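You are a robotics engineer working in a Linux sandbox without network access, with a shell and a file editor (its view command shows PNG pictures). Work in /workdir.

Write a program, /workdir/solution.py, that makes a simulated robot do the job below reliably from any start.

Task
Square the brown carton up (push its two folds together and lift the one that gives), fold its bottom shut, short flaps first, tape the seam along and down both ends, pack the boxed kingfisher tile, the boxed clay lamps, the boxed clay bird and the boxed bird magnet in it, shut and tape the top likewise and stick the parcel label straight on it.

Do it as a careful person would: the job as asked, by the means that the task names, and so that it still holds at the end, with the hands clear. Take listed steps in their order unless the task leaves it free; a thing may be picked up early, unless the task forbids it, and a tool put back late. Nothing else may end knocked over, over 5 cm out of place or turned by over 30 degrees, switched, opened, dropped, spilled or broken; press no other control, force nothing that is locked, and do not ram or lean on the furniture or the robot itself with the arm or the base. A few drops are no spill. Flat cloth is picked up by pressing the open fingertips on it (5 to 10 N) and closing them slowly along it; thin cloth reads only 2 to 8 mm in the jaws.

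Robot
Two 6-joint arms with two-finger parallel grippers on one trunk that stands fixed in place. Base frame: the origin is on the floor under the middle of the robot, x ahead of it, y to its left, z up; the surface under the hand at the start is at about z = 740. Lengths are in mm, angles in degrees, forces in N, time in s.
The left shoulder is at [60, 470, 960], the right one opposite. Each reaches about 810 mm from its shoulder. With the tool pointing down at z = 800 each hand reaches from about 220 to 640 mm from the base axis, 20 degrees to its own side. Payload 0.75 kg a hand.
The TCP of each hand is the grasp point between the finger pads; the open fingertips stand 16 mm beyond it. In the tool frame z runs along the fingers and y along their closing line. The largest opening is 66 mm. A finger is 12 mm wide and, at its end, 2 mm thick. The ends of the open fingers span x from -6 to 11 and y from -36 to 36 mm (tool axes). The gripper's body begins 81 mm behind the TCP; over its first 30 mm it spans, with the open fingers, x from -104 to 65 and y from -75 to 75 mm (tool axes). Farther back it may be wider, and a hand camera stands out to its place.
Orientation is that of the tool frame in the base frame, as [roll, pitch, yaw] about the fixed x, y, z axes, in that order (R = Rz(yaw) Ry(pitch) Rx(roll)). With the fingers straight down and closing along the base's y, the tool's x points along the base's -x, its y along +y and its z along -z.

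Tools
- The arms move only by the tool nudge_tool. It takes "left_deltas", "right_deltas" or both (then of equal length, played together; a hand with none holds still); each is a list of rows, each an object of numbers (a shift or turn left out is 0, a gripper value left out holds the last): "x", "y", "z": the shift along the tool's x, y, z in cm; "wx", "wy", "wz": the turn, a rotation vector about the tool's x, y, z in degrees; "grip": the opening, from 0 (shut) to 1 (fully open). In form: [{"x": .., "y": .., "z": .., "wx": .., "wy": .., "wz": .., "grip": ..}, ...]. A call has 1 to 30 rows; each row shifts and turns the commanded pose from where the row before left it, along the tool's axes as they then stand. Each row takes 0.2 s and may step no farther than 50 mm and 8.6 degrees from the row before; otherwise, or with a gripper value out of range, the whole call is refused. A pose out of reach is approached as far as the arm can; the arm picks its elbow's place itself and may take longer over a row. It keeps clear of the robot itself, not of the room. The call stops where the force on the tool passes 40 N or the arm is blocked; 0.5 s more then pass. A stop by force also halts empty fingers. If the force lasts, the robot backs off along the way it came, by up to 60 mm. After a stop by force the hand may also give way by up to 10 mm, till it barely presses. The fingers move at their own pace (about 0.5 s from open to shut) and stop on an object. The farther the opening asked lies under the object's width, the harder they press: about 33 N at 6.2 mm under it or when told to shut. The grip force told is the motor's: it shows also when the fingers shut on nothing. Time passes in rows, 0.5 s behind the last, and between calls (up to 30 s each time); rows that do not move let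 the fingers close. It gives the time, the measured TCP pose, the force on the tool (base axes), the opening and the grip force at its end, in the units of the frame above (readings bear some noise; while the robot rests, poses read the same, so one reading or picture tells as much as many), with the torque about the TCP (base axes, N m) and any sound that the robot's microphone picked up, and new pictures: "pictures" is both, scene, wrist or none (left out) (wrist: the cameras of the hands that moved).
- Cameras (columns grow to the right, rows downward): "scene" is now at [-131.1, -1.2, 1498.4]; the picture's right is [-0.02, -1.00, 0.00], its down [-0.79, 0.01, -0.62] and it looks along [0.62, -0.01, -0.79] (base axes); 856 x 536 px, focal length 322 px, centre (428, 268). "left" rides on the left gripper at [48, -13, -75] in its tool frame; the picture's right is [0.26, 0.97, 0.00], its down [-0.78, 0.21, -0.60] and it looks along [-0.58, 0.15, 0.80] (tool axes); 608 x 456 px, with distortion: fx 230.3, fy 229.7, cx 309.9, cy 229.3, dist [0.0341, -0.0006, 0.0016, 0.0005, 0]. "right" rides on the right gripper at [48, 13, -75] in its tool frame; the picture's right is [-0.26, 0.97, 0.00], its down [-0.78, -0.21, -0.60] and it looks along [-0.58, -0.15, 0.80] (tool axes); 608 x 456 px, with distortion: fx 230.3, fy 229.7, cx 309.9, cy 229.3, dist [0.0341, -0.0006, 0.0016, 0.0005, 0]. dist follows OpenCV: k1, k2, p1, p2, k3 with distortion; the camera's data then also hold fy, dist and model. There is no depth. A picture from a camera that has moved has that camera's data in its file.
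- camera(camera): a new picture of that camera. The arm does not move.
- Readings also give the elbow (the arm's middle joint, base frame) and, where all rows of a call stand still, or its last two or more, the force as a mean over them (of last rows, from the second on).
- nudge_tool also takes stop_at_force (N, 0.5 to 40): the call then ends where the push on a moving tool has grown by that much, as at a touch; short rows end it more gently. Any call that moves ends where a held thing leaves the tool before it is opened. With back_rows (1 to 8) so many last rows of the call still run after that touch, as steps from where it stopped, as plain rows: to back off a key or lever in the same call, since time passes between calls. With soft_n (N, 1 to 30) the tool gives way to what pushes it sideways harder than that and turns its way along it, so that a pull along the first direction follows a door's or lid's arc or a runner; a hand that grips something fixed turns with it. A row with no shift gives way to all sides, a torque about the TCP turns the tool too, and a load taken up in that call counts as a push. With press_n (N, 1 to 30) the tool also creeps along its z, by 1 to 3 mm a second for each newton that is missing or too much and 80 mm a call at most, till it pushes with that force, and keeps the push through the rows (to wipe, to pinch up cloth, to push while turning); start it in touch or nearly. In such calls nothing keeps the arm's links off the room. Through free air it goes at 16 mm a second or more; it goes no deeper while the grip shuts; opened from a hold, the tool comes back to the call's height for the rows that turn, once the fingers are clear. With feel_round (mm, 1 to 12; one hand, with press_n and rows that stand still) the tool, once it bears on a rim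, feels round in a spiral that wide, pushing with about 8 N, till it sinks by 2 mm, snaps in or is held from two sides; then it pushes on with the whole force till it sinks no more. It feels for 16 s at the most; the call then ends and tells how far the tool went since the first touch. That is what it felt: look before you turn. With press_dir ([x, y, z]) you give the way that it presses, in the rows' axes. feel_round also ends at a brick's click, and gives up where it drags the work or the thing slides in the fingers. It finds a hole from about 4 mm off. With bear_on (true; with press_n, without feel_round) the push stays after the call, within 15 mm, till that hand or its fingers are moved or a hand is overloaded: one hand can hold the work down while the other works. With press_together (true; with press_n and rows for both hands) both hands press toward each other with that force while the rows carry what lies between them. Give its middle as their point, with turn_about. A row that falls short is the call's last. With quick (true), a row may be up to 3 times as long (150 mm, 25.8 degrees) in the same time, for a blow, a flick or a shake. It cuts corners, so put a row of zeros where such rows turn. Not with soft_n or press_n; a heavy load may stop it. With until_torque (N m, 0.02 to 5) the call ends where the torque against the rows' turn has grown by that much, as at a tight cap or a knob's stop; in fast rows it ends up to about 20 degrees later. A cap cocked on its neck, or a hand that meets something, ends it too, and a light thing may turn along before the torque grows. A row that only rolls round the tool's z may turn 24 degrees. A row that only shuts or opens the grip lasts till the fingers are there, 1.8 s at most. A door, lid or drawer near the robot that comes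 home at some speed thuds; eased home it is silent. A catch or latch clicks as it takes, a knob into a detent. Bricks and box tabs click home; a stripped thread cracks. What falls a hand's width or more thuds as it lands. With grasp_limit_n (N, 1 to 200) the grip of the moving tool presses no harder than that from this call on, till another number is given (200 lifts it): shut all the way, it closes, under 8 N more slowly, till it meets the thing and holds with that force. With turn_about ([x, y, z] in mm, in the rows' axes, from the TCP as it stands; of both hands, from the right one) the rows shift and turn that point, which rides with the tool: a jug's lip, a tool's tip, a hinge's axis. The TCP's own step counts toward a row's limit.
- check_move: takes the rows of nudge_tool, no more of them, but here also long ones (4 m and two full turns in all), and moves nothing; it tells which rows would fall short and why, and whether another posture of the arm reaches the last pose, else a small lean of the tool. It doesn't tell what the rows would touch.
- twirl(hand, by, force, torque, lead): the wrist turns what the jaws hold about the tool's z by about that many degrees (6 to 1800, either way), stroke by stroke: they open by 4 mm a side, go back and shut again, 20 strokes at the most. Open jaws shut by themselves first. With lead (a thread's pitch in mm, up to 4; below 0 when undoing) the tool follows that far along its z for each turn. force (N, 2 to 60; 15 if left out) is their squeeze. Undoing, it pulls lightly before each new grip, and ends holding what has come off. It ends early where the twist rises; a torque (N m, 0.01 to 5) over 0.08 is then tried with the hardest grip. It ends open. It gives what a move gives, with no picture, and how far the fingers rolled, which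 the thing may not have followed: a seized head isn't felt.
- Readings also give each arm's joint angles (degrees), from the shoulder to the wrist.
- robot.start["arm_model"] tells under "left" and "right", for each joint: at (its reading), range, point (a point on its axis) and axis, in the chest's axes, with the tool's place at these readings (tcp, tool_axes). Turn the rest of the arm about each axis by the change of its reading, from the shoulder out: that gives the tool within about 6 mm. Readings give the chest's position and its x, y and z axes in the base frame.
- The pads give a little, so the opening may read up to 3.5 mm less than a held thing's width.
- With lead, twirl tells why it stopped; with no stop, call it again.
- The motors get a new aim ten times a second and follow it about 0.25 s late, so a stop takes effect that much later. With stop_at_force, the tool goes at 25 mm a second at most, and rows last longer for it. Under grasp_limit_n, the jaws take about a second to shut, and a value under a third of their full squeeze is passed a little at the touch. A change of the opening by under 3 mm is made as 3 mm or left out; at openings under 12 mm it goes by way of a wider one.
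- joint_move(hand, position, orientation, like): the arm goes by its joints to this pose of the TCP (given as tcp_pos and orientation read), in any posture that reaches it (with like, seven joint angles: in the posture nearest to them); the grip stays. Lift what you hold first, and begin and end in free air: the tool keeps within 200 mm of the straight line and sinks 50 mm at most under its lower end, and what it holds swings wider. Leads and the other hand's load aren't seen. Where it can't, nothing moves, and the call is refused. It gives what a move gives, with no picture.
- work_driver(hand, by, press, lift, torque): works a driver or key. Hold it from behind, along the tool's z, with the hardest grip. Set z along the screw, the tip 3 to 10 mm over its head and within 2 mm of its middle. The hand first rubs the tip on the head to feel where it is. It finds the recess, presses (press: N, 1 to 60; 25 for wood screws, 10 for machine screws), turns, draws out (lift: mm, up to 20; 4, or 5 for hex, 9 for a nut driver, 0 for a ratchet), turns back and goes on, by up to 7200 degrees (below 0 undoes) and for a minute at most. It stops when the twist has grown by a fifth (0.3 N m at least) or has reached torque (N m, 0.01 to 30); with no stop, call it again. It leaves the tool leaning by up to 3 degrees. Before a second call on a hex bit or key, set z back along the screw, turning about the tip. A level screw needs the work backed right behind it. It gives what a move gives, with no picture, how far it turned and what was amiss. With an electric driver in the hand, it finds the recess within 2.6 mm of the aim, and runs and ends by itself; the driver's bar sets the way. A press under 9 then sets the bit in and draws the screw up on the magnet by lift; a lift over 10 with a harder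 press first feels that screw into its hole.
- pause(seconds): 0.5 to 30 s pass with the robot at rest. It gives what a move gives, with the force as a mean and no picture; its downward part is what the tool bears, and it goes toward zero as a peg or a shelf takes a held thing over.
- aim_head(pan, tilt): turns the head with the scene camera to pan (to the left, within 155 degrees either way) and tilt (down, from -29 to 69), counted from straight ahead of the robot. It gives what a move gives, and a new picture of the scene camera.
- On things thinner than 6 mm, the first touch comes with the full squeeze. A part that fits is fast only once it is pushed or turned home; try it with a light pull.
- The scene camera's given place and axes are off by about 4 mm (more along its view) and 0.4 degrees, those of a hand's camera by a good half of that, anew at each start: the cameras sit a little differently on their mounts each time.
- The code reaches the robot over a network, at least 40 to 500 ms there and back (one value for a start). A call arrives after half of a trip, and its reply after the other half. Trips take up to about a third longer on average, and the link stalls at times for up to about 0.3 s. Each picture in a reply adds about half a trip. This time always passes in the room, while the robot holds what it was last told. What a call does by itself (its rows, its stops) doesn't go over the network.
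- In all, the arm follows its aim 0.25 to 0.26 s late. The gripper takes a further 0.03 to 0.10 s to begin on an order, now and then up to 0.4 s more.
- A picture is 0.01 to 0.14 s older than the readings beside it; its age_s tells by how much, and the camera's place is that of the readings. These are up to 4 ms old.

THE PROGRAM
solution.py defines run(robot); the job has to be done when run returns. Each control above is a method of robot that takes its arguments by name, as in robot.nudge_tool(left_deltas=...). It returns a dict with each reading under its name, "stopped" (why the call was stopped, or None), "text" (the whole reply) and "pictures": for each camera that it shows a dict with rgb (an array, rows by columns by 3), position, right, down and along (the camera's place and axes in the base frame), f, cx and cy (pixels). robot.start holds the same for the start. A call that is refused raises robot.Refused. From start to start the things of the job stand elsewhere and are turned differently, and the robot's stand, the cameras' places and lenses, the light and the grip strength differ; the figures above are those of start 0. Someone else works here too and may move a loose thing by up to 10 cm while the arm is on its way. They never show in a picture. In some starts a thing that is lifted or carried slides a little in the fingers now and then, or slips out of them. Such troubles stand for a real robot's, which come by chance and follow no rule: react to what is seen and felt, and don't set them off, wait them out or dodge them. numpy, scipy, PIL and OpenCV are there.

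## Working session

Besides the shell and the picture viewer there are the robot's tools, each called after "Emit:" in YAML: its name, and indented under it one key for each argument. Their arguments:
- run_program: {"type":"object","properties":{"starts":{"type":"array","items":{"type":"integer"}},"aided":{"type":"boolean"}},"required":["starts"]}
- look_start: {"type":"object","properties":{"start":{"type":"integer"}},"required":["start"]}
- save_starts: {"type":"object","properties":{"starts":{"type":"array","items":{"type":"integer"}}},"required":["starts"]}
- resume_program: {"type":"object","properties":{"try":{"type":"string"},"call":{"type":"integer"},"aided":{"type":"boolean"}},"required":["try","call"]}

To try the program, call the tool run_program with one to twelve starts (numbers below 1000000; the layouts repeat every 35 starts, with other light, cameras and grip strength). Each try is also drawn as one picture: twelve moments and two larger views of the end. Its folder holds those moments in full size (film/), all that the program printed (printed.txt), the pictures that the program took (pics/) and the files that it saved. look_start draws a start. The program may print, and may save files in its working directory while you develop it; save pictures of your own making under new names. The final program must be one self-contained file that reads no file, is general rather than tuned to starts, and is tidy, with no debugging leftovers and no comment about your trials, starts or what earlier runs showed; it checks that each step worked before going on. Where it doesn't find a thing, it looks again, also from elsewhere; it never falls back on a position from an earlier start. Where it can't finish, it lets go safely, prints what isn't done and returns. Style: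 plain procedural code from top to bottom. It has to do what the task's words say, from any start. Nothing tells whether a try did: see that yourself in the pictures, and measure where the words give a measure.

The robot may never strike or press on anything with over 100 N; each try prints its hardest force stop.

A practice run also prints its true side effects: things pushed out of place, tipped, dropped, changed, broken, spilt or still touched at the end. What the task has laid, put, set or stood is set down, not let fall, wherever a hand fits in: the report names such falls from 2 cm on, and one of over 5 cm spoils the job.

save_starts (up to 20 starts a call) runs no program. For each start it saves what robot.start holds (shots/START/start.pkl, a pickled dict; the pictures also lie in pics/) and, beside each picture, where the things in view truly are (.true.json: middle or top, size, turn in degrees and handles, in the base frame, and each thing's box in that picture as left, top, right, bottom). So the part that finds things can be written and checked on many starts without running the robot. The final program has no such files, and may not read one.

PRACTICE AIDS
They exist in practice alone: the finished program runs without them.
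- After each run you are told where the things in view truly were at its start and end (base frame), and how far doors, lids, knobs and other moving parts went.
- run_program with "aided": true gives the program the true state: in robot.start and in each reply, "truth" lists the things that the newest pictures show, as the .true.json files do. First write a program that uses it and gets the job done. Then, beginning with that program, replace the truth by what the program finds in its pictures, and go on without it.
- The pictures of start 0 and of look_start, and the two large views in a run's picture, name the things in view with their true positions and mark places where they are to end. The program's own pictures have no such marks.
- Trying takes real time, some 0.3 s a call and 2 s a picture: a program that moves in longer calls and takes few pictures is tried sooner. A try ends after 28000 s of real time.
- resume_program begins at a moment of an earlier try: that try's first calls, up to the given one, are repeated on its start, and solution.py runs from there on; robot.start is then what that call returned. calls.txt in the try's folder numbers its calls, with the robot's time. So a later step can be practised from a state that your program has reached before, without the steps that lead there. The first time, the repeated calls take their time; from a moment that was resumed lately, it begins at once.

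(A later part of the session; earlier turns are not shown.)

```bash
cd /workdir; sed -n 1,420p src/e_steps.py
```

```text
# ---------------------------------------------------------------- closing in

def close_in(hover, find, within=6):
    """Hover at a thing and look again from there, till it lies where it was last seen. Gives what hovering gave."""
    for _ in range(5):
        result, postures = hover(), [ARM[hand].q for hand in HANDS]
        if find() < within:
            return result if all(ARM[hand].q is q for hand, q in zip(HANDS, postures)) else hover()
    raise Failed("a thing would not keep still")


def begin_both(options, route, enough, own=None):
    """Choose a route about the carton for each hand, and go with shut fingers to where they begin."""
    def hover():
        chosen = {hand: roomiest(hand, options, lambda option: route(hand, option), enough, clear_of=loose_points()) for hand in HANDS}
        travel(*[chosen[hand][1] for hand in HANDS], grip={"left": 0, "right": 0})
        return chosen

    for hand in HANDS:
        ARM[hand].push_at = own(hand) if own else TIP
    routes = {hand: route(hand, option) for hand, (_, _, option) in close_in(hover, find_carton, 10).items()}
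    both(routes, 0, rest=0)
    return routes


# ---------------------------------------------------------------- squaring up

CORNER, EDGE = np.array([6, 0, 16.0]), np.array([0, -33, 16.0])  # of the shut left fingertips, of the open right one


def fold_stop(out, up, tilt=20, across=-35):
    """The left hand's pose with its shut fingertips beside the left fold."""
    c, e, n = sleeve()
    return at(c - e * (105 + out) + n * across + Z * up, tool(e * sin(tilt) - Z * cos(tilt), x=e), CORNER)


def fold_lifter(out, up, angle=2):
    """The right hand's pose with one fingertip at the right fold, which first rises from the elbow: the shoulder bears the push."""
    c, e, n = sleeve()
    point = c + e * (105 + out + 150 * cos(angle)) - n * 35 + Z * (up + 150 * (sin(angle) - sin(2)))
    tilt, sway = np.interp(angle, [10, 80], [18, 45]), np.interp(angle, [2, 10, 25], [-2, 3, 0])
    return at(point, turn(unit(cross(Z, point - SHOULDER["right"])) * sway) @ tool(-e * sin(tilt) - Z * cos(tilt), x=-n), EDGE)


def swivelled(hand, angle):
    """The flat carton as it lies when a hand has dragged its end round by an angle."""
    c, e, _ = sleeve()
    return carton_state(c + (e - rot_z(-angle) @ e) * (75 - 108 * MIRROR[hand]), NOW.box.az - angle, "sleeve", 2)


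def swivel_needed(hand, spare):
    """By how much the flat carton has to turn for the right hand to clear the gun, or the left one the robot."""
    box, states = NOW.box, [swivelled(hand, angle) for angle in range(25)]
    roll = np.array([NOW.gun.middle + rot_z(NOW.gun.az) @ [39 + 55 * cos(a), 7.5 + 55 * sin(a), 28] for a in range(0, 360, 10)])
    for angle, NOW.box in enumerate(states):
        if NOW.box.az < -106 or spare < (fold_stop(0, 0)[0][0] - 392 if hand == "left" else hand_clearance(fold_lifter(7, 0), 66, roll)):
            break
    NOW.box = box
    return angle


def swivel_flat(hand):
    """Turn the flat carton by dragging one end along under the fingertips."""
    angle, (c, e, n), side = swivel_needed(hand, 10), sleeve(), MIRROR[hand]
    ARM[hand].push_at = TIP

    def on_carton(by, up):
        along = rot_z(-by) @ e * side
        point = c + e * (75 - 108 * side) + along * 258 - n * 35 + Z * (up + 10 + side)
        return {hand: at(point, leaning(along, 18, 45 + 45 * side))}

    travel(**{hand: roomiest(hand, (130, 100), lambda high: [on_carton(0, up)[hand] for up in (high, 0)], 5)[1]}, grip={hand: 0})
    go(**on_carton(0, 65))
    if find_flat() < 10:
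        go(**on_carton(0, 13))
        go(**on_carton(0, 0), speed=30, push={hand: -Z * 7})
        go(**on_carton(angle, 0), speed=35, push={hand: -n * side * 3 - Z * 7}, rest=3)
        go(**on_carton(angle, 20), push={hand: 0 * Z}, speed=60, rest=0)
        go(**on_carton(angle, 110))
        NOW.box = swivelled(hand, angle)
        find_flat()


def hover_at_folds():
    """Bring the hands over the folds. Gives the left one's tilt and place along its fold, chosen clear of the goods."""
    for hand in HANDS * 2:
        if swivel_needed(hand, 3):
            swivel_flat(hand)
    things, options = loose_points(), [(tilt, across) for across in (-35, -10, 15, 40) for tilt in (20, 11)]
    choice = max(options, key=lambda option: min(hand_clearance(fold_stop(6, 4, *option), 0, things), 5))
    high, low = (fold_stop(8, 150, *choice), fold_lifter(8, 150)), (fold_stop(-10, 60, *choice), fold_lifter(6, 75))
    travel(*[roomiest(hand, [0], lambda _: [a, b])[1] for hand, a, b in zip(HANDS, high, low)], grip={"left": 0, "right": 66})
    go(*low)
    return choice


def open_carton():
    """Push the two folds together, lift the right one till the walls stand, and pin the carton down by that fold."""
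    def stop(out, up=0, angle=0):
        return fold_stop(out, floor + up, np.interp(angle, [45, 70], [tilt, 28]), across)

    def span():
        return np.linalg.norm((where("right", EDGE) - where("left", CORNER)) @ np.column_stack([e, Z]))

    def raise_wall(angle, push, **options):
        go(stop(0.5, 0, angle), fold_lifter(0.5, asked, angle), speed=np.interp(angle, [2, 25], [20, 50]),
           push={"left": e * push - min(push, 5) * Z, "right": -(e * cos(angle) + Z * sin(angle)) * push}, **options)

    tilt, across = close_in(hover_at_folds, find_flat)
    ARM["left"].push_at, ARM["right"].push_at = CORNER, EDGE
    (_, e, _), floor = sleeve(), 12 * sin(tilt)

    # Feel for the table with both hands.
    go([stop(-10, 17), stop(6, 15)], fold_lifter(7, 18), speed=80, rest=0)
    go(stop(6, -6), fold_lifter(6, -5), speed=25, rest=3)
    felt, table = where("left", CORNER)[2] - TABLE, where("right", EDGE)[2] - TABLE - 0.8
    log("table %.1f %.1f" % (felt - floor, table), tilt, across, force("left")[2], force("right")[2])  # DEV
    if max(felt - floor, table) > 6.5:
        raise Failed("the fingertips did not get down beside the folds")
    floor, asked = felt, table + NOW.edge_height
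    go(stop(6), fold_lifter(8, asked + 4), speed=30, rest=0)
    go(left=stop(-2), speed=20, push={"left": -2 * Z})
    NOW.box.middle = NOW.box.middle + e * max(0, (where("left", CORNER) - NOW.box.middle) @ e + 107)

    # The right fingertip has to meet the fold's edge: lower it lifts the whole carton, higher it slips over.
    for _ in range(5):
        go(stop(1), fold_lifter(6, asked + 4), push={"left": -2 * Z, "right": 0 * Z}, speed=30, rest=1)
        for push in (3, 8):
            raise_wall(2, push)
            wrong = where("right", EDGE)[2] - TABLE - table - NOW.edge_height if span() > 356 else 2.5
            if not -2.5 < wrong < 2:
                break
        log("edge off %.1f s%.1f" % (wrong, span()))  # DEV
        if -1.8 < wrong < 1:
            break
        asked -= 0.7 * np.clip(wrong, -3, 3)
    for push in (16, 22, 26):
        if span() < 353:
            NOW.edge_height -= 1
            raise Failed("a fingertip slipped over its fold")
        raise_wall(2, push)
        if (force("right") - force("left")) @ e > 52:
            break

    flat = span()
    for angle, share in ((5, 1), (8, 0.9), (11, 0.8), (16, 0.7), (25, 0.55)):
        raise_wall(angle, push * share)
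    log("span %.1f -> %.1f push %d" % (flat, span(), push))  # DEV
    if not 2.2 < flat - span() < 16:
        for angle in (16, 8, 2):
            raise_wall(angle, 6)
        NOW.edge_height += 1.3 if flat - span() < 8 else -0.7
        raise Failed("the fold did not give")
    for angle, push in ((35, 8), (50, 5), (65, 4), (77, 5), (85, 11)):
        raise_wall(angle, push)
    go(stop(14, 14, 90), fold_lifter(0.5, asked, 89), push={"left": 0 * Z, "right": -e * 1.5 - Z * 11}, speed=30)
    go(left=[stop(30, 46, 90), stop(60, 156, 90)], speed=100)
    NOW.box.shear = 90


def flap_grip():
    """Where the left bottom flap of the lying carton is pinched."""
    c, e, n = sleeve()
    return c - e * 105 + 75 * (e * cos(NOW.box.shear) + Z * sin(NOW.box.shear)) - n * 100.5 + Z * 3.5


def stand_carton(pinned):
    """Pinch the left bottom flap, overbend the creases while the right hand pins the carton, and stand it bottom up."""
    ARM["left"].push_at = np.zeros(3)
    goal = np.r_[work_place(), 963.5]

    def pinching(e, pitch):
        n = cross(Z, e)
        return tool(n * cos(pitch) - Z * sin(pitch), x=-Z * cos(pitch) - n * sin(pitch))

    def flip(hand, pitch, point):
        """From the pinch up and round to the work place; the right jaws let their flap turn."""
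        e, middle, poses = sleeve()[1], point + sleeve()[1] * LONG, []
        for share in np.linspace(0, 1, 10):
            side = rot_z(wrap(-90 - NOW.box.az) * share) @ e
            place = middle + (goal - middle) * share + Z * (40 - 25 * share + 45 * sin(180 * share))
            turned = min(share / 0.88, 1) * min(90, 127 - pitch) if hand == "left" else np.interp(share, [0, 0.88, 1], [0, 24, 38])
            poses.append((place + side * LONG * MIRROR[hand], pinching(side, pitch + turned)))
        return poses

    def route(hand, pitch, point):
        e = sleeve()[1]
        place, rotation = point + e * LONG * (1 + MIRROR[hand]), pinching(e, pitch)
        back = place - sleeve()[2] * 50
        return [(back + e * 30 * MIRROR[hand] + Z * 90, rotation), (back + Z * 55, rotation), (place, rotation)] + flip(hand, pitch, point)

    left, first, pitch = roomiest("left", (35, 40, 45, 30), lambda pitch: route("left", pitch, flap_grip()), 12)
    travel(left=first, grip={"left": 66})
    for tries_left in (2, 1, 0):
        close_in(lambda: go(left=route("left", pitch, flap_grip())[1], grip={"left": 66}), find_sleeve, 12)
        point, (_, e, n) = flap_grip(), sleeve()
        go(left=route("left", pitch, point)[2], speed=60)
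        settle("left", own=np.zeros(3), within=2)
        jaws(20, left=0)
        if 0.3 < opening("left") < 9:
            break
        jaws(left=66)
        if not tries_left:
            raise Failed("the left hand missed the flap")
    if pinned:
        arc = [(point + 210 * (Z * sin(a) + e * (1 - cos(a))), pinching(e, pitch)) for a in np.linspace(0, 48, 7)]
        go(arc[1:], aim("right"), speed=100, push={"right": -4 * Z})
        call("pause", seconds=8)
        go(arc[-2::-1], shifted("right", Z * 30 + e * 25), speed=100, push={"right": 0 * Z})
    point = point + e * max(8, (point + e * 2 * LONG)[1] - 80)
    go(left=(point, pinching(e, pitch)), speed=60)
    NOW.box.middle, NOW.box.shear = np.r_[(point + e * 105 + n * 100.5)[:2], TABLE], 90
    ARM["right"].push_at = np.zeros(3)
    find_sleeve()
    right, first, _ = roomiest("right", (35, 42, 50, 58), lambda pitch: route("right", pitch, point), 12)
    travel(right=first, grip={"right": 66})
    go(right=right[1])
    go(right=right[2], speed=60)
    jaws(5, right=0)
    go(flip("left", pitch, point), right[3:], speed=120, spin=30)
    go(*[[shifted(hand, -Z * 12), shifted(hand, X * 16 - Z * 14)] for hand in HANDS], speed=40)
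    jaws(left=30, right=30)
    go(*[(aim(hand)[0] + Z * 58 - X * 20, turn(-Y * 10) @ aim(hand)[1]) for hand in HANDS])
    NOW.box = carton_state(work_place(), -90, "bottom up")
    find_stood()


# ---------------------------------------------------------------- the flaps

def lead_in(angle, up=42):
    """Places (out, up) from a flap's hinge for a fingertip that gets under the splayed flap and raises it."""
    if angle > -8:
        return [(25, up)]
    return [(FLAP * sin(-angle) + 22, FLAP * cos(angle) - 16)] + [(FLAP * sin(-a) + 7, FLAP * cos(a) - 16) for a in np.linspace(angle, -10, 3)]


def fold_short_flaps(farthest, seconds):
    """Fold both short flaps deep into the carton and hold them, so that they stay down."""
    def route(hand, sway):
        (top, e, m), lead = lid(), lead_in(min(NOW.box.flaps[:2]))
        out = e * MIRROR[hand]

        def pose(x, z, angle=0):
            rotation = turn(e * (sway + np.interp(angle, [90, 150], [0, 9 - sway]))) @ leaning(out, np.interp(angle, [95, 150], [25, 1]), 90 * MIRROR[hand])
            return at(top + out * (LONG + x) + Z * (z - 5.75) + m * 8, rotation)

        arc = np.r_[np.linspace(0, farthest, 11), np.linspace(farthest, 60, 6)[1:]]
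        return ([pose(lead[0][0], 110)] + [pose(*place) for place in lead]
                + [pose(4 * cos(a) - 42 * sin(a), 42 * cos(a) + 2 * sin(a), a) for a in arc] + [pose(-10, 110)])

    routes = begin_both((0, 8, -8), route, 10)
    both(routes, 1, speed=120)
    both(routes, 2, -6, speed=70)
    call("pause", seconds=seconds)
    both(routes, -6, 99, speed=90)
    NOW.box.flaps[:2], NOW.box.shear = 86, np.clip(NOW.box.shear, 87.5, 92.5)
    find_flaps(0, 1)


def fold_long_flaps(seconds):
    """Fold both long flaps over the short ones and hold them; they spring back about half way.

    The hands push against each other. If one flap is already down, its hand first pins the carton by it.
    """
    def route(hand, option):
        (top, e, m), lead = lid(), lead_in(min(NOW.box.flaps[2:]), 67)
        side, out = e * MIRROR[hand], -m * MIRROR[hand]
        arc = [(a, np.interp(a, [0, 16, 60], [67, 66, 48])) for a in np.r_[np.linspace(0, 94, 7), 70, 50, 30]]
        places = [(lead[0][0], 105)] + lead + [(5 * cos(a) - r * sin(a), r * cos(a) + 5 * sin(a)) for a, r in arc] + [(0, 105)]
        return [at(top - e * 20 - side * 3 + out * (WIDE + x) + Z * (z - 1.75), leaning(rot_z(option[0]) @ side, option[1])) for x, z in places]

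    routes = begin_both([(0, 43), (10, 43), (-10, 43), (0, 50), (20, 45), (-20, 45)], route, 15)
    both(routes, 1, speed=120)
    if max(NOW.box.flaps[2:]) > 30:
        for hand in HANDS[::1 if NOW.box.flaps[2] > NOW.box.flaps[3] else -1]:
            go(**{hand: routes[hand][2:-4]}, speed=60)
            go(**{hand: routes[hand][-5]}, push={hand: -Z * 8})
    else:
        both(routes, 2, -4, speed=60)
    call("pause", seconds=seconds)
    both(routes, -4, push={hand: 0 * Z for hand in HANDS}, speed=60, rest=0)
    both(routes, -3, 99, speed=80)
    NOW.box.flaps[2:], NOW.box.shear = 48, 90
    find_flaps(2, 3)


def within_reach(step, *arguments):
    """Do a step where the carton stands or, if the hands can't, at the work place."""
    try:
        step(*arguments)
    except OutOfReach:
        shift_carton(work_place(), -90, 0.5)
        step(*arguments)


def fold_flaps():
    """Short flaps first, again if they rise too far for the long ones to pass; then the long ones."""
    for farthest, seconds in ((152, 12), (156, 20), (160, 28)):
        if min(NOW.box.flaps[:2]) < 82 and max(NOW.box.flaps[2:]) < 25:
            within_reach(fold_short_flaps, farthest, seconds)
    if min(NOW.box.flaps[:2]) < 75:
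        raise Failed("the short flaps would not stay folded")
    for seconds in (10, 20, 28):
        if min(NOW.box.flaps[2:]) < 40:
            within_reach(fold_long_flaps, seconds)
    if min(NOW.box.flaps[2:]) < 35:
        raise Failed("the long flaps would not stay folded")


def splay_flaps():
    """Bend the four top flaps outward, out of the gripper's way."""
    def route(hand, sway):
        (top, e, m), poses = lid(), []
        side = e * MIRROR[hand]
        out, half, farthest = (side, LONG, 80) if short else (-m * MIRROR[hand], WIDE, 105)
        for a in np.r_[-18, np.linspace(0, farthest, 7)]:
            tilt = np.interp(a, [0, farthest], [5, 15] if short else [28, 15])
            rotation = leaning(rot_z(sway) @ side, tilt, 90 * MIRROR[hand] * short - sway)
            poses.append(at(top - e * 30 * (not short) + out * (half + 55 * sin(a) - 5 * cos(a)) + Z * (55 * cos(a) + 3 * sin(a) - 1.75 - 4 * short), rotation))
        return [(poses[0][0] + Z * 55, poses[0][1])] + poses + [(poses[-1][0] + Z * 105 + side * 20, poses[-1][1])]

    for short, pair in ((True, [0, 1]), (False, [2, 3])) * 2:
        if max(NOW.box.flaps[pair]) > -25:
            routes = begin_both((0, 20, -20, 40, -40), route, 10)
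            both(routes, 1, speed=100)
            both(routes, 2, -1, speed=70)
            call("pause", seconds=2)
            both(routes, -1, speed=90)
            NOW.box.flaps[pair] = -35 if short else -42
            find_flaps(*pair)


# ---------------------------------------------------------------- moving the carton

def clasping(hand, point, e, sway, tilt, out=0):
    """The pose that lays the back of the shut fingers against the end wall beside a point in the carton."""
    side = e * MIRROR[hand]
    return at(point + side * (LONG + out), turn(e * sway) @ leaning(side, tilt, 90 * MIRROR[hand]), finger_back(hand))


def finger_back(hand):
    return TIP + Y * 2 * MIRROR[hand]


def squeeze(e, newtons):
    return {hand: -e * MIRROR[hand] * newtons for hand in HANDS}


def carry_clasped(stations, options):
    """Clasp the end walls and carry the carton through what stations() lists: (point, azimuth of e, roll about e)."""
    def route(hand, option):
        def pose(station, up=0, out=0):
            return clasping(hand, station[0] + Z * up, rot_z(station[1]) @ X, option[0] + station[2], option[1], out)

        way = stations()
        return [pose(way[0], 60, 45), pose(way[0], 0, 14)] + [pose(station) for station in way] + [pose(way[-1], 0, 15), pose(way[-1], 60, 45)]

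    routes = begin_both(options, route, 18, finger_back)
    both(routes, 1)
    both(routes, 2, speed=40, push=squeeze(lid()[1], 9))
    both(routes, 3, -2, speed=70, spin=22, push=squeeze(rot_z(stations()[-1][1]) @ X, 9), rest=3)
    both(routes, -2, speed=60, push=squeeze(X, 0))
    both(routes, -1)


def shove_carton(place):
    """Bring the carton nearer to a place with one hand: by the inside of a wall if it is open, else from behind."""
    (top, e, m), faces, things, is_open = lid(), dotted(carton_faces(NOW.box), 10), loose_points(), max(NOW.box.flaps) < 20
    way, half = max(((e, LONG), (-e, LONG), (m, WIDE), (-m, WIDE)), key=lambda side: side[0][:2] @ (place - top[:2]))
    gap, start = way[:2] @ (place - top[:2]), top + way * (half - 32 if is_open else -half - 32)
    best = (3, None, None, None)
    for depth, az, tilt, roll in itertools.product((28, 10, -8) if is_open else (32,), range(0, 360, 30), (10, 25, 40), (0, 90, -90)):
        poses = [at(start + way * ahead + Z * (up - depth), leaning(rot_z(az) @ X, tilt, roll))
                 for ahead, up in ((0, 130), (0, 65), (0, 0), (gap + 22, 0), (gap, 0), (gap, 130))]
        for hand in HANDS:
            if best[0] < 15 and ARM[hand].holds is None and min(hand_clearance(pose, 0, faces) for pose in poses[:3]) > 6:
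                best = max(best, (*room(hand, poses, things), hand, poses), key=lambda plan: plan[0])
    _, first, hand, poses = best
    if hand is None:
        raise OutOfReach("the carton is out of reach")
    ARM[hand].push_at = TIP
    travel(**{h: first if h == hand else lookout(h, top) for h in HANDS}, grip={hand: 0})
    go(**{hand: poses[1:]}, speed=60)
    NOW.box.middle = NOW.box.middle + way * gap


def shift_carton(place, az, slack=1):
    """Bring the standing carton to a place and a heading, unless it is about there. Splayed flaps leave no room to clasp it."""
    box = NOW.box
    splayed, lift = min(box.flaps[:2]) < -20, 20 if box.stance == "bottom up" else 0

    def stations():
        start, goal = lid()[0] - Z * 42, np.r_[place, lid()[0][2] - 42]
        return ([(start, box.az, 0)] + [(start + (goal - start) * s + Z * lift, box.az + (az - box.az) * s, 0) for s in np.linspace(0, 1, 5)]
                + [(goal, az, 0)])

    for _ in range(5):
        gap = np.linalg.norm(box.middle[:2] - place)
        if gap < 25 and splayed or gap < 20 * slack and abs(box.az - az) < 7 * slack:
            return
        tilts = () if splayed else (27, 35) if min(box.flaps[:2]) > 60 else (42, 48, 37)
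        try:
            carry_clasped(stations, [(sway, tilt) for tilt in tilts for sway in (0, 15, -15, 30, -30, 45, -45)])
            box.middle, box.az = np.r_[place, TABLE], az
        except OutOfReach:
            shove_carton(place if splayed else work_place())
        find_carton([hand for hand in HANDS if ARM[hand].holds is None])
    raise Failed("the carton could not be moved")


def roll_carton(stance):
    """Roll the carton a quarter turn away from the robot: most of it in the air, the rest over its edge."""
    box, first = NOW.box, stance == "on its side"
    before, after = (118.75, 78.5) if first else (78.5, 60.0)  # the hands' height over the table
    goal = np.r_[roll_place()[0] if first else work_place()[0], roll_place()[1], TABLE]

    def stations():
        start = box.middle - lid()[2] * 7.75 * (not first)
```

```bash
cd /workdir; sed -n 420,793p src/e_steps.py
```

```text
        start = box.middle - lid()[2] * 7.75 * (not first)
        way = [(start + Z * before, box.az, 35), (start + Z * (before + 15), box.az, 35)]
        for roll, gap in ((18, 8), (35, 8), (52, 8), (70, 1), (80, 0), (90, -4)):
            share, landed = min(roll / 52, 1), max(roll, 70)
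            place = start + (goal - X * (before - before * sin(landed) + after * cos(landed)) - start) * share
            way.append((place + Z * (before * cos(roll) + after * sin(roll) + gap), box.az + (-90 - box.az) * share, 35 - min(roll, 75)))
        return way

    carry_clasped(stations, [(sway, tilt) for tilt in ((28, 35, 42, 48) if first else (42, 48, 36, 54)) for sway in (0, -8, 8, -15, 15)])
    NOW.box = carton_state(goal[:2] + [7.75 * first, 0], -90, stance)
    find_carton()


# ---------------------------------------------------------------- the tape gun

def grip_gun(axes, middle):
    """Note how the gun lies in the right hand."""
    NOW.held = SimpleNamespace(axes=axes, middle=middle)
    ARM["right"].load_at, ARM["right"].push_at = middle + axes @ GUN_WEIGHT_AT, middle + axes @ GUN_ROLLER


def gun_pitch():
    """The angle by which the gun's head has sunk from the tool's x toward its z."""
    return azimuth(NOW.held.axes[[0, 2], 0])


def pivot_gun_to(pitch):
    """Note that the gun has turned between the pads."""
    change = rot_y(gun_pitch() - pitch)
    grip_gun(change @ NOW.held.axes, change @ NOW.held.middle)


def gun_at(point, axes, own):
    return at(point, axes @ NOW.held.axes.T, NOW.held.middle + NOW.held.axes @ own)


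def gun_over_board(up):
    return gun_at(NOW.gun.middle + Z * up - X * min(up, 50) * 0.2, rot_z(NOW.gun.az), np.zeros(3))


def gun_way_round():
    """Poses that lead the gun from over its place to where it hangs beside the carton."""
    level = rot_y(-49) @ np.diag([1, -1, -1.0])
    return [(np.array(place, float), rot_z(az) @ rot_y(dip) @ level.T)
            for place, az, dip in ((np.r_[NOW.gun.middle[:2] - [38, 17], 1000], -10, 40), ([400, -250, 1060], -80, 50), ([440, -230, 1090], -148, 75))]


def hanging(rise):
    """The right arm's joint angles with the gun hanging and the fingers rising by an angle."""
    return posture("right", (np.array([490, -220, 1110.0]), tool(rot_z(30) @ X * cos(rise) + Z * sin(rise), x=-Z)))


def take_gun():
    """Take the gun by its handle, and let it swing in a light grip till it stands square to the fingers."""
    arm, axes = ARM["right"], rot_y(-47) @ np.diag([1, -1, -1.0])
    grip_gun(axes, -axes @ GUN_GRIP)
    arm.push_at = np.zeros(3)

    def hover():
        high = [q for q in inverse("right", gun_over_board(120)) if q[4] > 0]
        if not high:
            raise Failed("the gun is out of reach")
        if np.linalg.norm(aim("right")[0] - gun_over_board(55)[0]) > 25:
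            travel(right=high[0], grip={"right": 42})
        go(right=gun_over_board(55))

    close_in(hover, find_gun)
    go(right=[gun_over_board(35), gun_over_board(0)], speed=45)
    settle("right", own=np.zeros(3), within=1.5)
    jaws(right=0)
    if not 17 < opening("right") < 28:
        raise Failed("the right hand missed the gun")
    arm.holds, arm.load, NOW.gun_place = "gun", GUN_WEIGHT, NOW.gun_place or pose_of(NOW.gun)
    go(right=shifted("right", Z * 70), speed=50)
    pivot_gun_to(49)
    go(right=[shifted("right", Z * 70)] + gun_way_round())
    rise = 12
    swing(right=hanging(rise))
    for _ in range(4):
        jaws(8, right=0)
        call("pause", seconds=2)
        jaws(right=0)
        pivot_gun_to(22 - rise if rise == 12 else 3)
        find_held_gun()
        if gun_pitch() < 6:
            break
        rise = min(rise + gun_pitch() - 2, 45)
        swing(right=hanging(rise))


def return_gun():
    """Let the gun swing back to how it was taken, and lay it where it lay."""
    note(NOW.gun, NOW.gun_place)
    if gun_pitch() < 40:
        swing(right=hanging(0))
        jaws(8, right=0)
        swing(right=hanging(-30))
        go(right=forward("right", hanging(-72)), spin=25)
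        jaws(right=0)
        pivot_gun_to(49)
        go(right=gun_way_round()[::-1], rest=0)
    go(right=gun_over_board(120))
    find_held_gun()
    go(right=gun_over_board(25))
    ARM["right"].load = 1.5
    go(right=gun_over_board(-1), speed=40)
    jaws(right=42)
    ARM["right"].holds, ARM["right"].load, NOW.gun_place = None, 0.0, None
    go(right=[gun_over_board(55), gun_over_board(135)])


def hold_flaps():
    """Press both long flaps down with the open left fingers, toward the near end of the seam."""
    def route(tilt):
        top, e, _ = lid()
        return [at(top - e * 55 + Z * up, leaning(-e, tilt)) for up in (90, 55, 25, 0)]

    def hover():
        _, first, tilt = roomiest("left", (35, 45, 28), route, 10)
        travel(left=first, grip={"left": 66})
        return tilt

    ARM["left"].push_at = TIP
    poses = route(close_in(hover, find_carton, 10))
    go(left=poses[:2])
    go(left=poses[2], speed=40)
    go(left=poses[3], speed=30, push={"left": -Z * 15})
    NOW.box.flaps[:] = 90


def lay_tape():
    """Roll the tape up one end, along the seam and down the other end, and cut it. The left hand bears against the roller."""
    wall, roller = LONG + 13.75, ARM["right"].push_at

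    def roll(*places, push=(0, 0), **options):
        """Lead the roller through places (along the seam, over the top, the handle's lean) with a push (ahead, up)."""
        top, e, m = lid()
        poses = [gun_at(top - e * along + Z * up, turn(m * -lean) @ np.column_stack([-Z, e, -m]), GUN_ROLLER) for along, up, lean in places]
        go(aim("left"), poses, push={"left": e * push[0] * 0.4 - Z * 16, "right": -e * push[0] + Z * push[1]}, **options)

    watch_carton()
    roll((-wall - 50, 60, -15), (-wall - 50, 20, -15), (-wall - 12, -45, -38), speed=100)
    settle("right", own=roller)
    for push in (6, 13):
        roll((-wall, -45, -38), push=(push, 0), speed=30, rest=3)
    for up in (-24, -2):
        roll((-wall, up, -38), push=(11, 2), speed=25)
    roll((-wall - 2, 0, -38), speed=25)
    watch_carton()
    for along in (-88, -68, -50):
        roll((-wall, 22, -30), (along, 24, -17), speed=40)
        roll((along, 12, -15), push=(0, -7), speed=40)
        if np.linalg.norm(miss("right", roller)) < 11:
            break
    roll((-10, 12, -15), push=(0, -7), speed=40)
    if np.linalg.norm(miss("right", roller)) > 20:
        raise Failed("the roller did not run along the seam")

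    top, e, m = lid()
    aside = leaning(rot_z(35) @ m, 40, -90)
    go(left=shifted("left", Z * 30), push={"left": 0 * Z}, speed=60)
    ARM["left"].push_at = own = finger_back("left")
    go(left=[at(top + m * 85 - e * 50 + Z * 40, aside, own), at(top + m * 55 + Z * 12, aside, own)], grip={"left": 0})
    go(left=at(top + m * 55, aside, own), push={"left": -Z * 16}, speed=40)
    watch_carton()

    roll((100, 12, -15), push=(0, -7), speed=40)
    roll((100, 18, -15), speed=40)
    roll((wall, 16, 20), (wall + 8, 0, 64), speed=60)
    for push in (7, 12):
        roll((wall, 0, 64), push=(-push, 0), speed=30, rest=3)
    for up, lean in ((-22, 62), (-44, 57)):
        roll((wall, up, lean), push=(-12, -2), speed=25)
    roll((wall + 1, -48, 55), speed=25)
    roll(*[(wall + 1 + max(0, 24.5 * cos(lean) - 10.5 * sin(lean) - 12), -48, lean) for lean in (45, 36, 28, 20)], speed=25, spin=20)
    NOW.box.taped = True
    roll((wall + 40, -40, 30), (wall + 50, 50, 10), (0, 70, 0), speed=90)
    go(left=shifted("left", Z * 30), push={"left": 0 * Z}, speed=60)
    go(left=shifted("left", Z * 40 + m * 50 + Y * 60))


def tape_seam(place):
    """Tape the folded flaps, put the gun back, turn the carton square at a place, and look the tape over."""
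    if not NOW.box.taped:
        shift_carton(*tape_place())
        hold_flaps()
        take_gun()
        lay_tape()
        return_gun()
        find_carton()
    shift_carton(place, -90)
    NOW.box.taped = is_taped()
    if not NOW.box.taped:
        raise Failed("the tape does not cover the seam and both ends")


# ---------------------------------------------------------------- the goods

def plan_setting(name, grip):
    """How to set a good into the carton with a grip (fingertips and tool axes, in the good's axes); None if out of reach."""
    size, (along, across), (top, e, m) = NOW.goods[name].size, GOODS[name].place, lid()
    walls, floor, options = dotted(carton_faces(NOW.box)), np.r_[(top + e * along + m * across)[:2], TABLE + (7 if along else 3.5)], []
    for flip, roll, pitch in itertools.product((90, -90), (0, 7, 13), (0, 8, -8, 16, -16)):
        axes = turn(m * -roll * np.sign(along)) @ turn(e * pitch) @ rot_z(NOW.box.az + flip)
        rest = at(floor + Z * (2 + np.abs(axes[2]) @ size / 2) + axes @ grip[0], axes @ grip[1])
        options.append((min(hand_clearance(rest, size[1] + 7, walls), 6) - (roll + abs(pitch)) / 8, rest, flip))
    inward = -unit(e * along + m * across)
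    for _, rest, flip in sorted(options, key=lambda item: -item[0])[:12]:
        poses = [(rest[0] + Z * up + inward * off, rest[1]) for up, off in ((170, 28), (55, 12), (0, 0))]
        spare, first = room("left", poses)
        if spare > 6:
            return SimpleNamespace(poses=poses, first=first, middle=floor + Z * size[2] / 2, az=NOW.box.az + flip)
    return None


def taking(good, grip):
    """The poses over a good and at it."""
    return [at(good.middle + rot_z(good.az) @ grip[0] + Z * up, rot_z(good.az) @ grip[1]) for up in (140, 50, 0)]


def plan_taking(name):
    """The grip for a good, the opening to take it with and the joint angles to begin at."""
    good, (_, width, height), options = NOW.goods[name], NOW.goods[name].size, []
    others, carton = loose_points(name), dotted(carton_faces(NOW.box), 10)
    for flip, tilt, shift, depth, spare in itertools.product((0, 180), (0, 14, -14, 28, -28), (0, 10, -10), (min(height - 9, 20), 12), (20, 10)):
        grip = np.array([shift, 0, height / 2 - depth]), rot_z(flip) @ rot_y(tilt) @ np.diag([-1, 1, -1.0])
        pose, wide = taking(good, grip)[2], min(66, width + spare)
        if margin(posture("left", pose)) > 6:
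            clear = min([hand_clearance(pose, wide, others), 4] + [hand_clearance((pose[0] + Z * up, pose[1]), wide, carton) - 4 for up in (0, 40, 80)])
            merit = clear * 2 - abs(tilt) / 4 - abs(shift) / 6 + depth / 3 + (wide - width) / 3
            options.append((merit, grip, wide, clear))
    for _, grip, wide, clear in sorted(options, key=lambda item: -item[0]):
        spare, first = room("left", taking(good, grip))
        if spare > 5 and plan_setting(name, grip):
            log("take", name, "clear %.0f" % clear)  # DEV
            return grip, wide, first
    raise OutOfReach("the " + name + " is out of reach")


def take_good(name):
    """Lift a good, and note the grip on it."""
    def hover():
        grip, wide, first = plan_taking(name)
        travel(first, lookout("right", lid()[0]), grip={"left": wide, "right": 66})
        go(left=taking(good, grip)[1])
        ARM["left"].taken = first, taking(good, grip)[2]
        return grip

    good, ARM["left"].push_at = NOW.goods[name], np.zeros(3)
    good.grip = close_in(hover, lambda: find_good(name))
    poses = taking(good, good.grip)
    go(left=(poses[2][0] + Z * (good.size[2] / 2 - good.grip[0][2] + 8), poses[2][1]), speed=80)
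    settle("left")
    go(left=poses[2], speed=30)
    if miss("left")[2] > 5:
        raise Failed("a finger landed on the " + name)
    settle("left")
    jaws(12, left=0)
    if not holds_good(name):
        raise Failed("the left hand missed the " + name)
    ARM["left"].holds = name
    go(left=poses[0], speed=110)


def set_good(name):
    """See how a good lies in the fingers, and set it down in the carton."""
    def hover():
        plan = plan_setting(name, good.grip)
        if plan is None:
            raise OutOfReach("the " + name + " cannot be set into the carton")
        travel(plan.first, lookout("right", lid()[0]))
        return plan

    good = NOW.goods[name]
    close_in(hover, lambda: max(find_carton(movable=["right"]), find_held_good(name)), 12)
    plan = hover()
    go(left=plan.poses[1], speed=100)
    settle("left")
    go(left=plan.poses[2], speed=40)
    jaws(left=good.size[1] + 7)
    ARM["left"].holds, good.middle, good.az = None, plan.middle, plan.az
    go(left=plan.poses[1::-1], speed=100)
    find_packed(name)


def pack(name):
    """Bring a good into the carton from wherever it is."""
    if ARM["left"].holds is None and not in_carton(NOW.goods[name].middle):
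        within_reach(take_good, name)
    if ARM["left"].holds:
        within_reach(set_good, name)
    if not in_carton(NOW.goods[name].middle):
        raise Failed("the " + name + " is not in the carton")
    NOW.packed[name] = NOW.goods.pop(name)


# ---------------------------------------------------------------- the label

def take_label():
    """Pinch the end that the feeder holds out and draw the label off."""
    def pose(option, back, up):
        along = rot_z(NOW.label.az) @ X
        return at(NOW.label.middle - along * (38 + back) + Z * up, tool(along * cos(option[0]) - Z * sin(option[0]), y=option[1] * Z))

    def route(option):
        return [pose(option, *place) for place in ((45, 35), (45, 0), (0, 0), (110, 30))]

    def hover():
        poses, first, NOW.pinch = roomiest("right", [(pitch, side) for pitch in (30, 38, 45, 52, 60, 24) for side in (-1, 1)], route, 14)
        travel(right=first, grip={"right": 8 + 38 * sin(NOW.pinch[0])})
        go(right=poses[1])
        ARM["right"].taken = first, poses[2]

    ARM["right"].push_at = TIP
    close_in(hover, find_label)
    poses = route(NOW.pinch)
    go(right=poses[1])
    settle("right")
    go(right=poses[2], speed=40)
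    settle("right")
    jaws(20, right=0)
    ARM["right"].holds = "label"
    go(right=poses[3], speed=45)
    swing(right=np.clip(nearest("right", pose(NOW.pinch, 110, 170), ARM["right"].q), JOINT_LOW + 5, JOINT_HIGH - 5))


def stick_label():
    """Lay the label lengthwise on the near half of the top, far end first, and press it on."""
    def place():
        top, e, m = lid()
        return top - m * 32, e

    def laying(pitch, twist=0, aside=0):
        middle, e = place()
        e = rot_z(twist) @ e
        middle, rotation = middle - cross(Z, e) * aside, tool(-e * cos(pitch) - Z * sin(pitch), y=NOW.pinch[1] * Z)
        arc = [(pitch + 12, 45)] + [(a, 0) for a in np.linspace(pitch + 12, 0, 4)]
        poses = [at(middle - e * (57 - 99 * cos(a)) + Z * (max(99 * sin(a) + 3, 3 + 14 * sin(pitch)) + up), rotation) for a, up in arc]
        return poses + [at(middle + e * back + Z * up, rotation) for back, up in ((52, 6), (85, 6), (130, 60))]

    def dab(along, up):
        middle, e = place()
        return at(middle - e * along + Z * up, leaning(-e, 30))

    def press(along):
        go(left=[dab(along, 14)], push={"left": 0 * Z}, speed=80, rest=0)
        go(left=dab(along, 0), push={"left": -Z * 7}, speed=30, rest=4)

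    def release():
        go(left=shifted("left", Z * 14), push={"left": 0 * Z}, speed=60, rest=0)

    def hover():
        _, first, pitch = roomiest("right", (30, 38, 45), laying, 10)
        travel(room("left", [dab(110, 90), dab(43, 0)])[1], first, grip={"left": 46})
        return pitch

    ARM["left"].push_at = TIP
    pitch = close_in(hover, lambda: find_carton(movable=["left"]), 10)
    poses = laying(pitch, *find_held_label())
    go(right=poses[0])
    settle("right")
    go(right=poses[1:5], speed=45)
    press(43)
    release()
    press(12)
    jaws(right=8)
    ARM["right"].holds = None
    go(right=poses[5:7], speed=30)
    go(right=poses[7])
    for along in (-16, -44):
        release()
        press(along)
    release()
    go(left=dab(110, 90))
```

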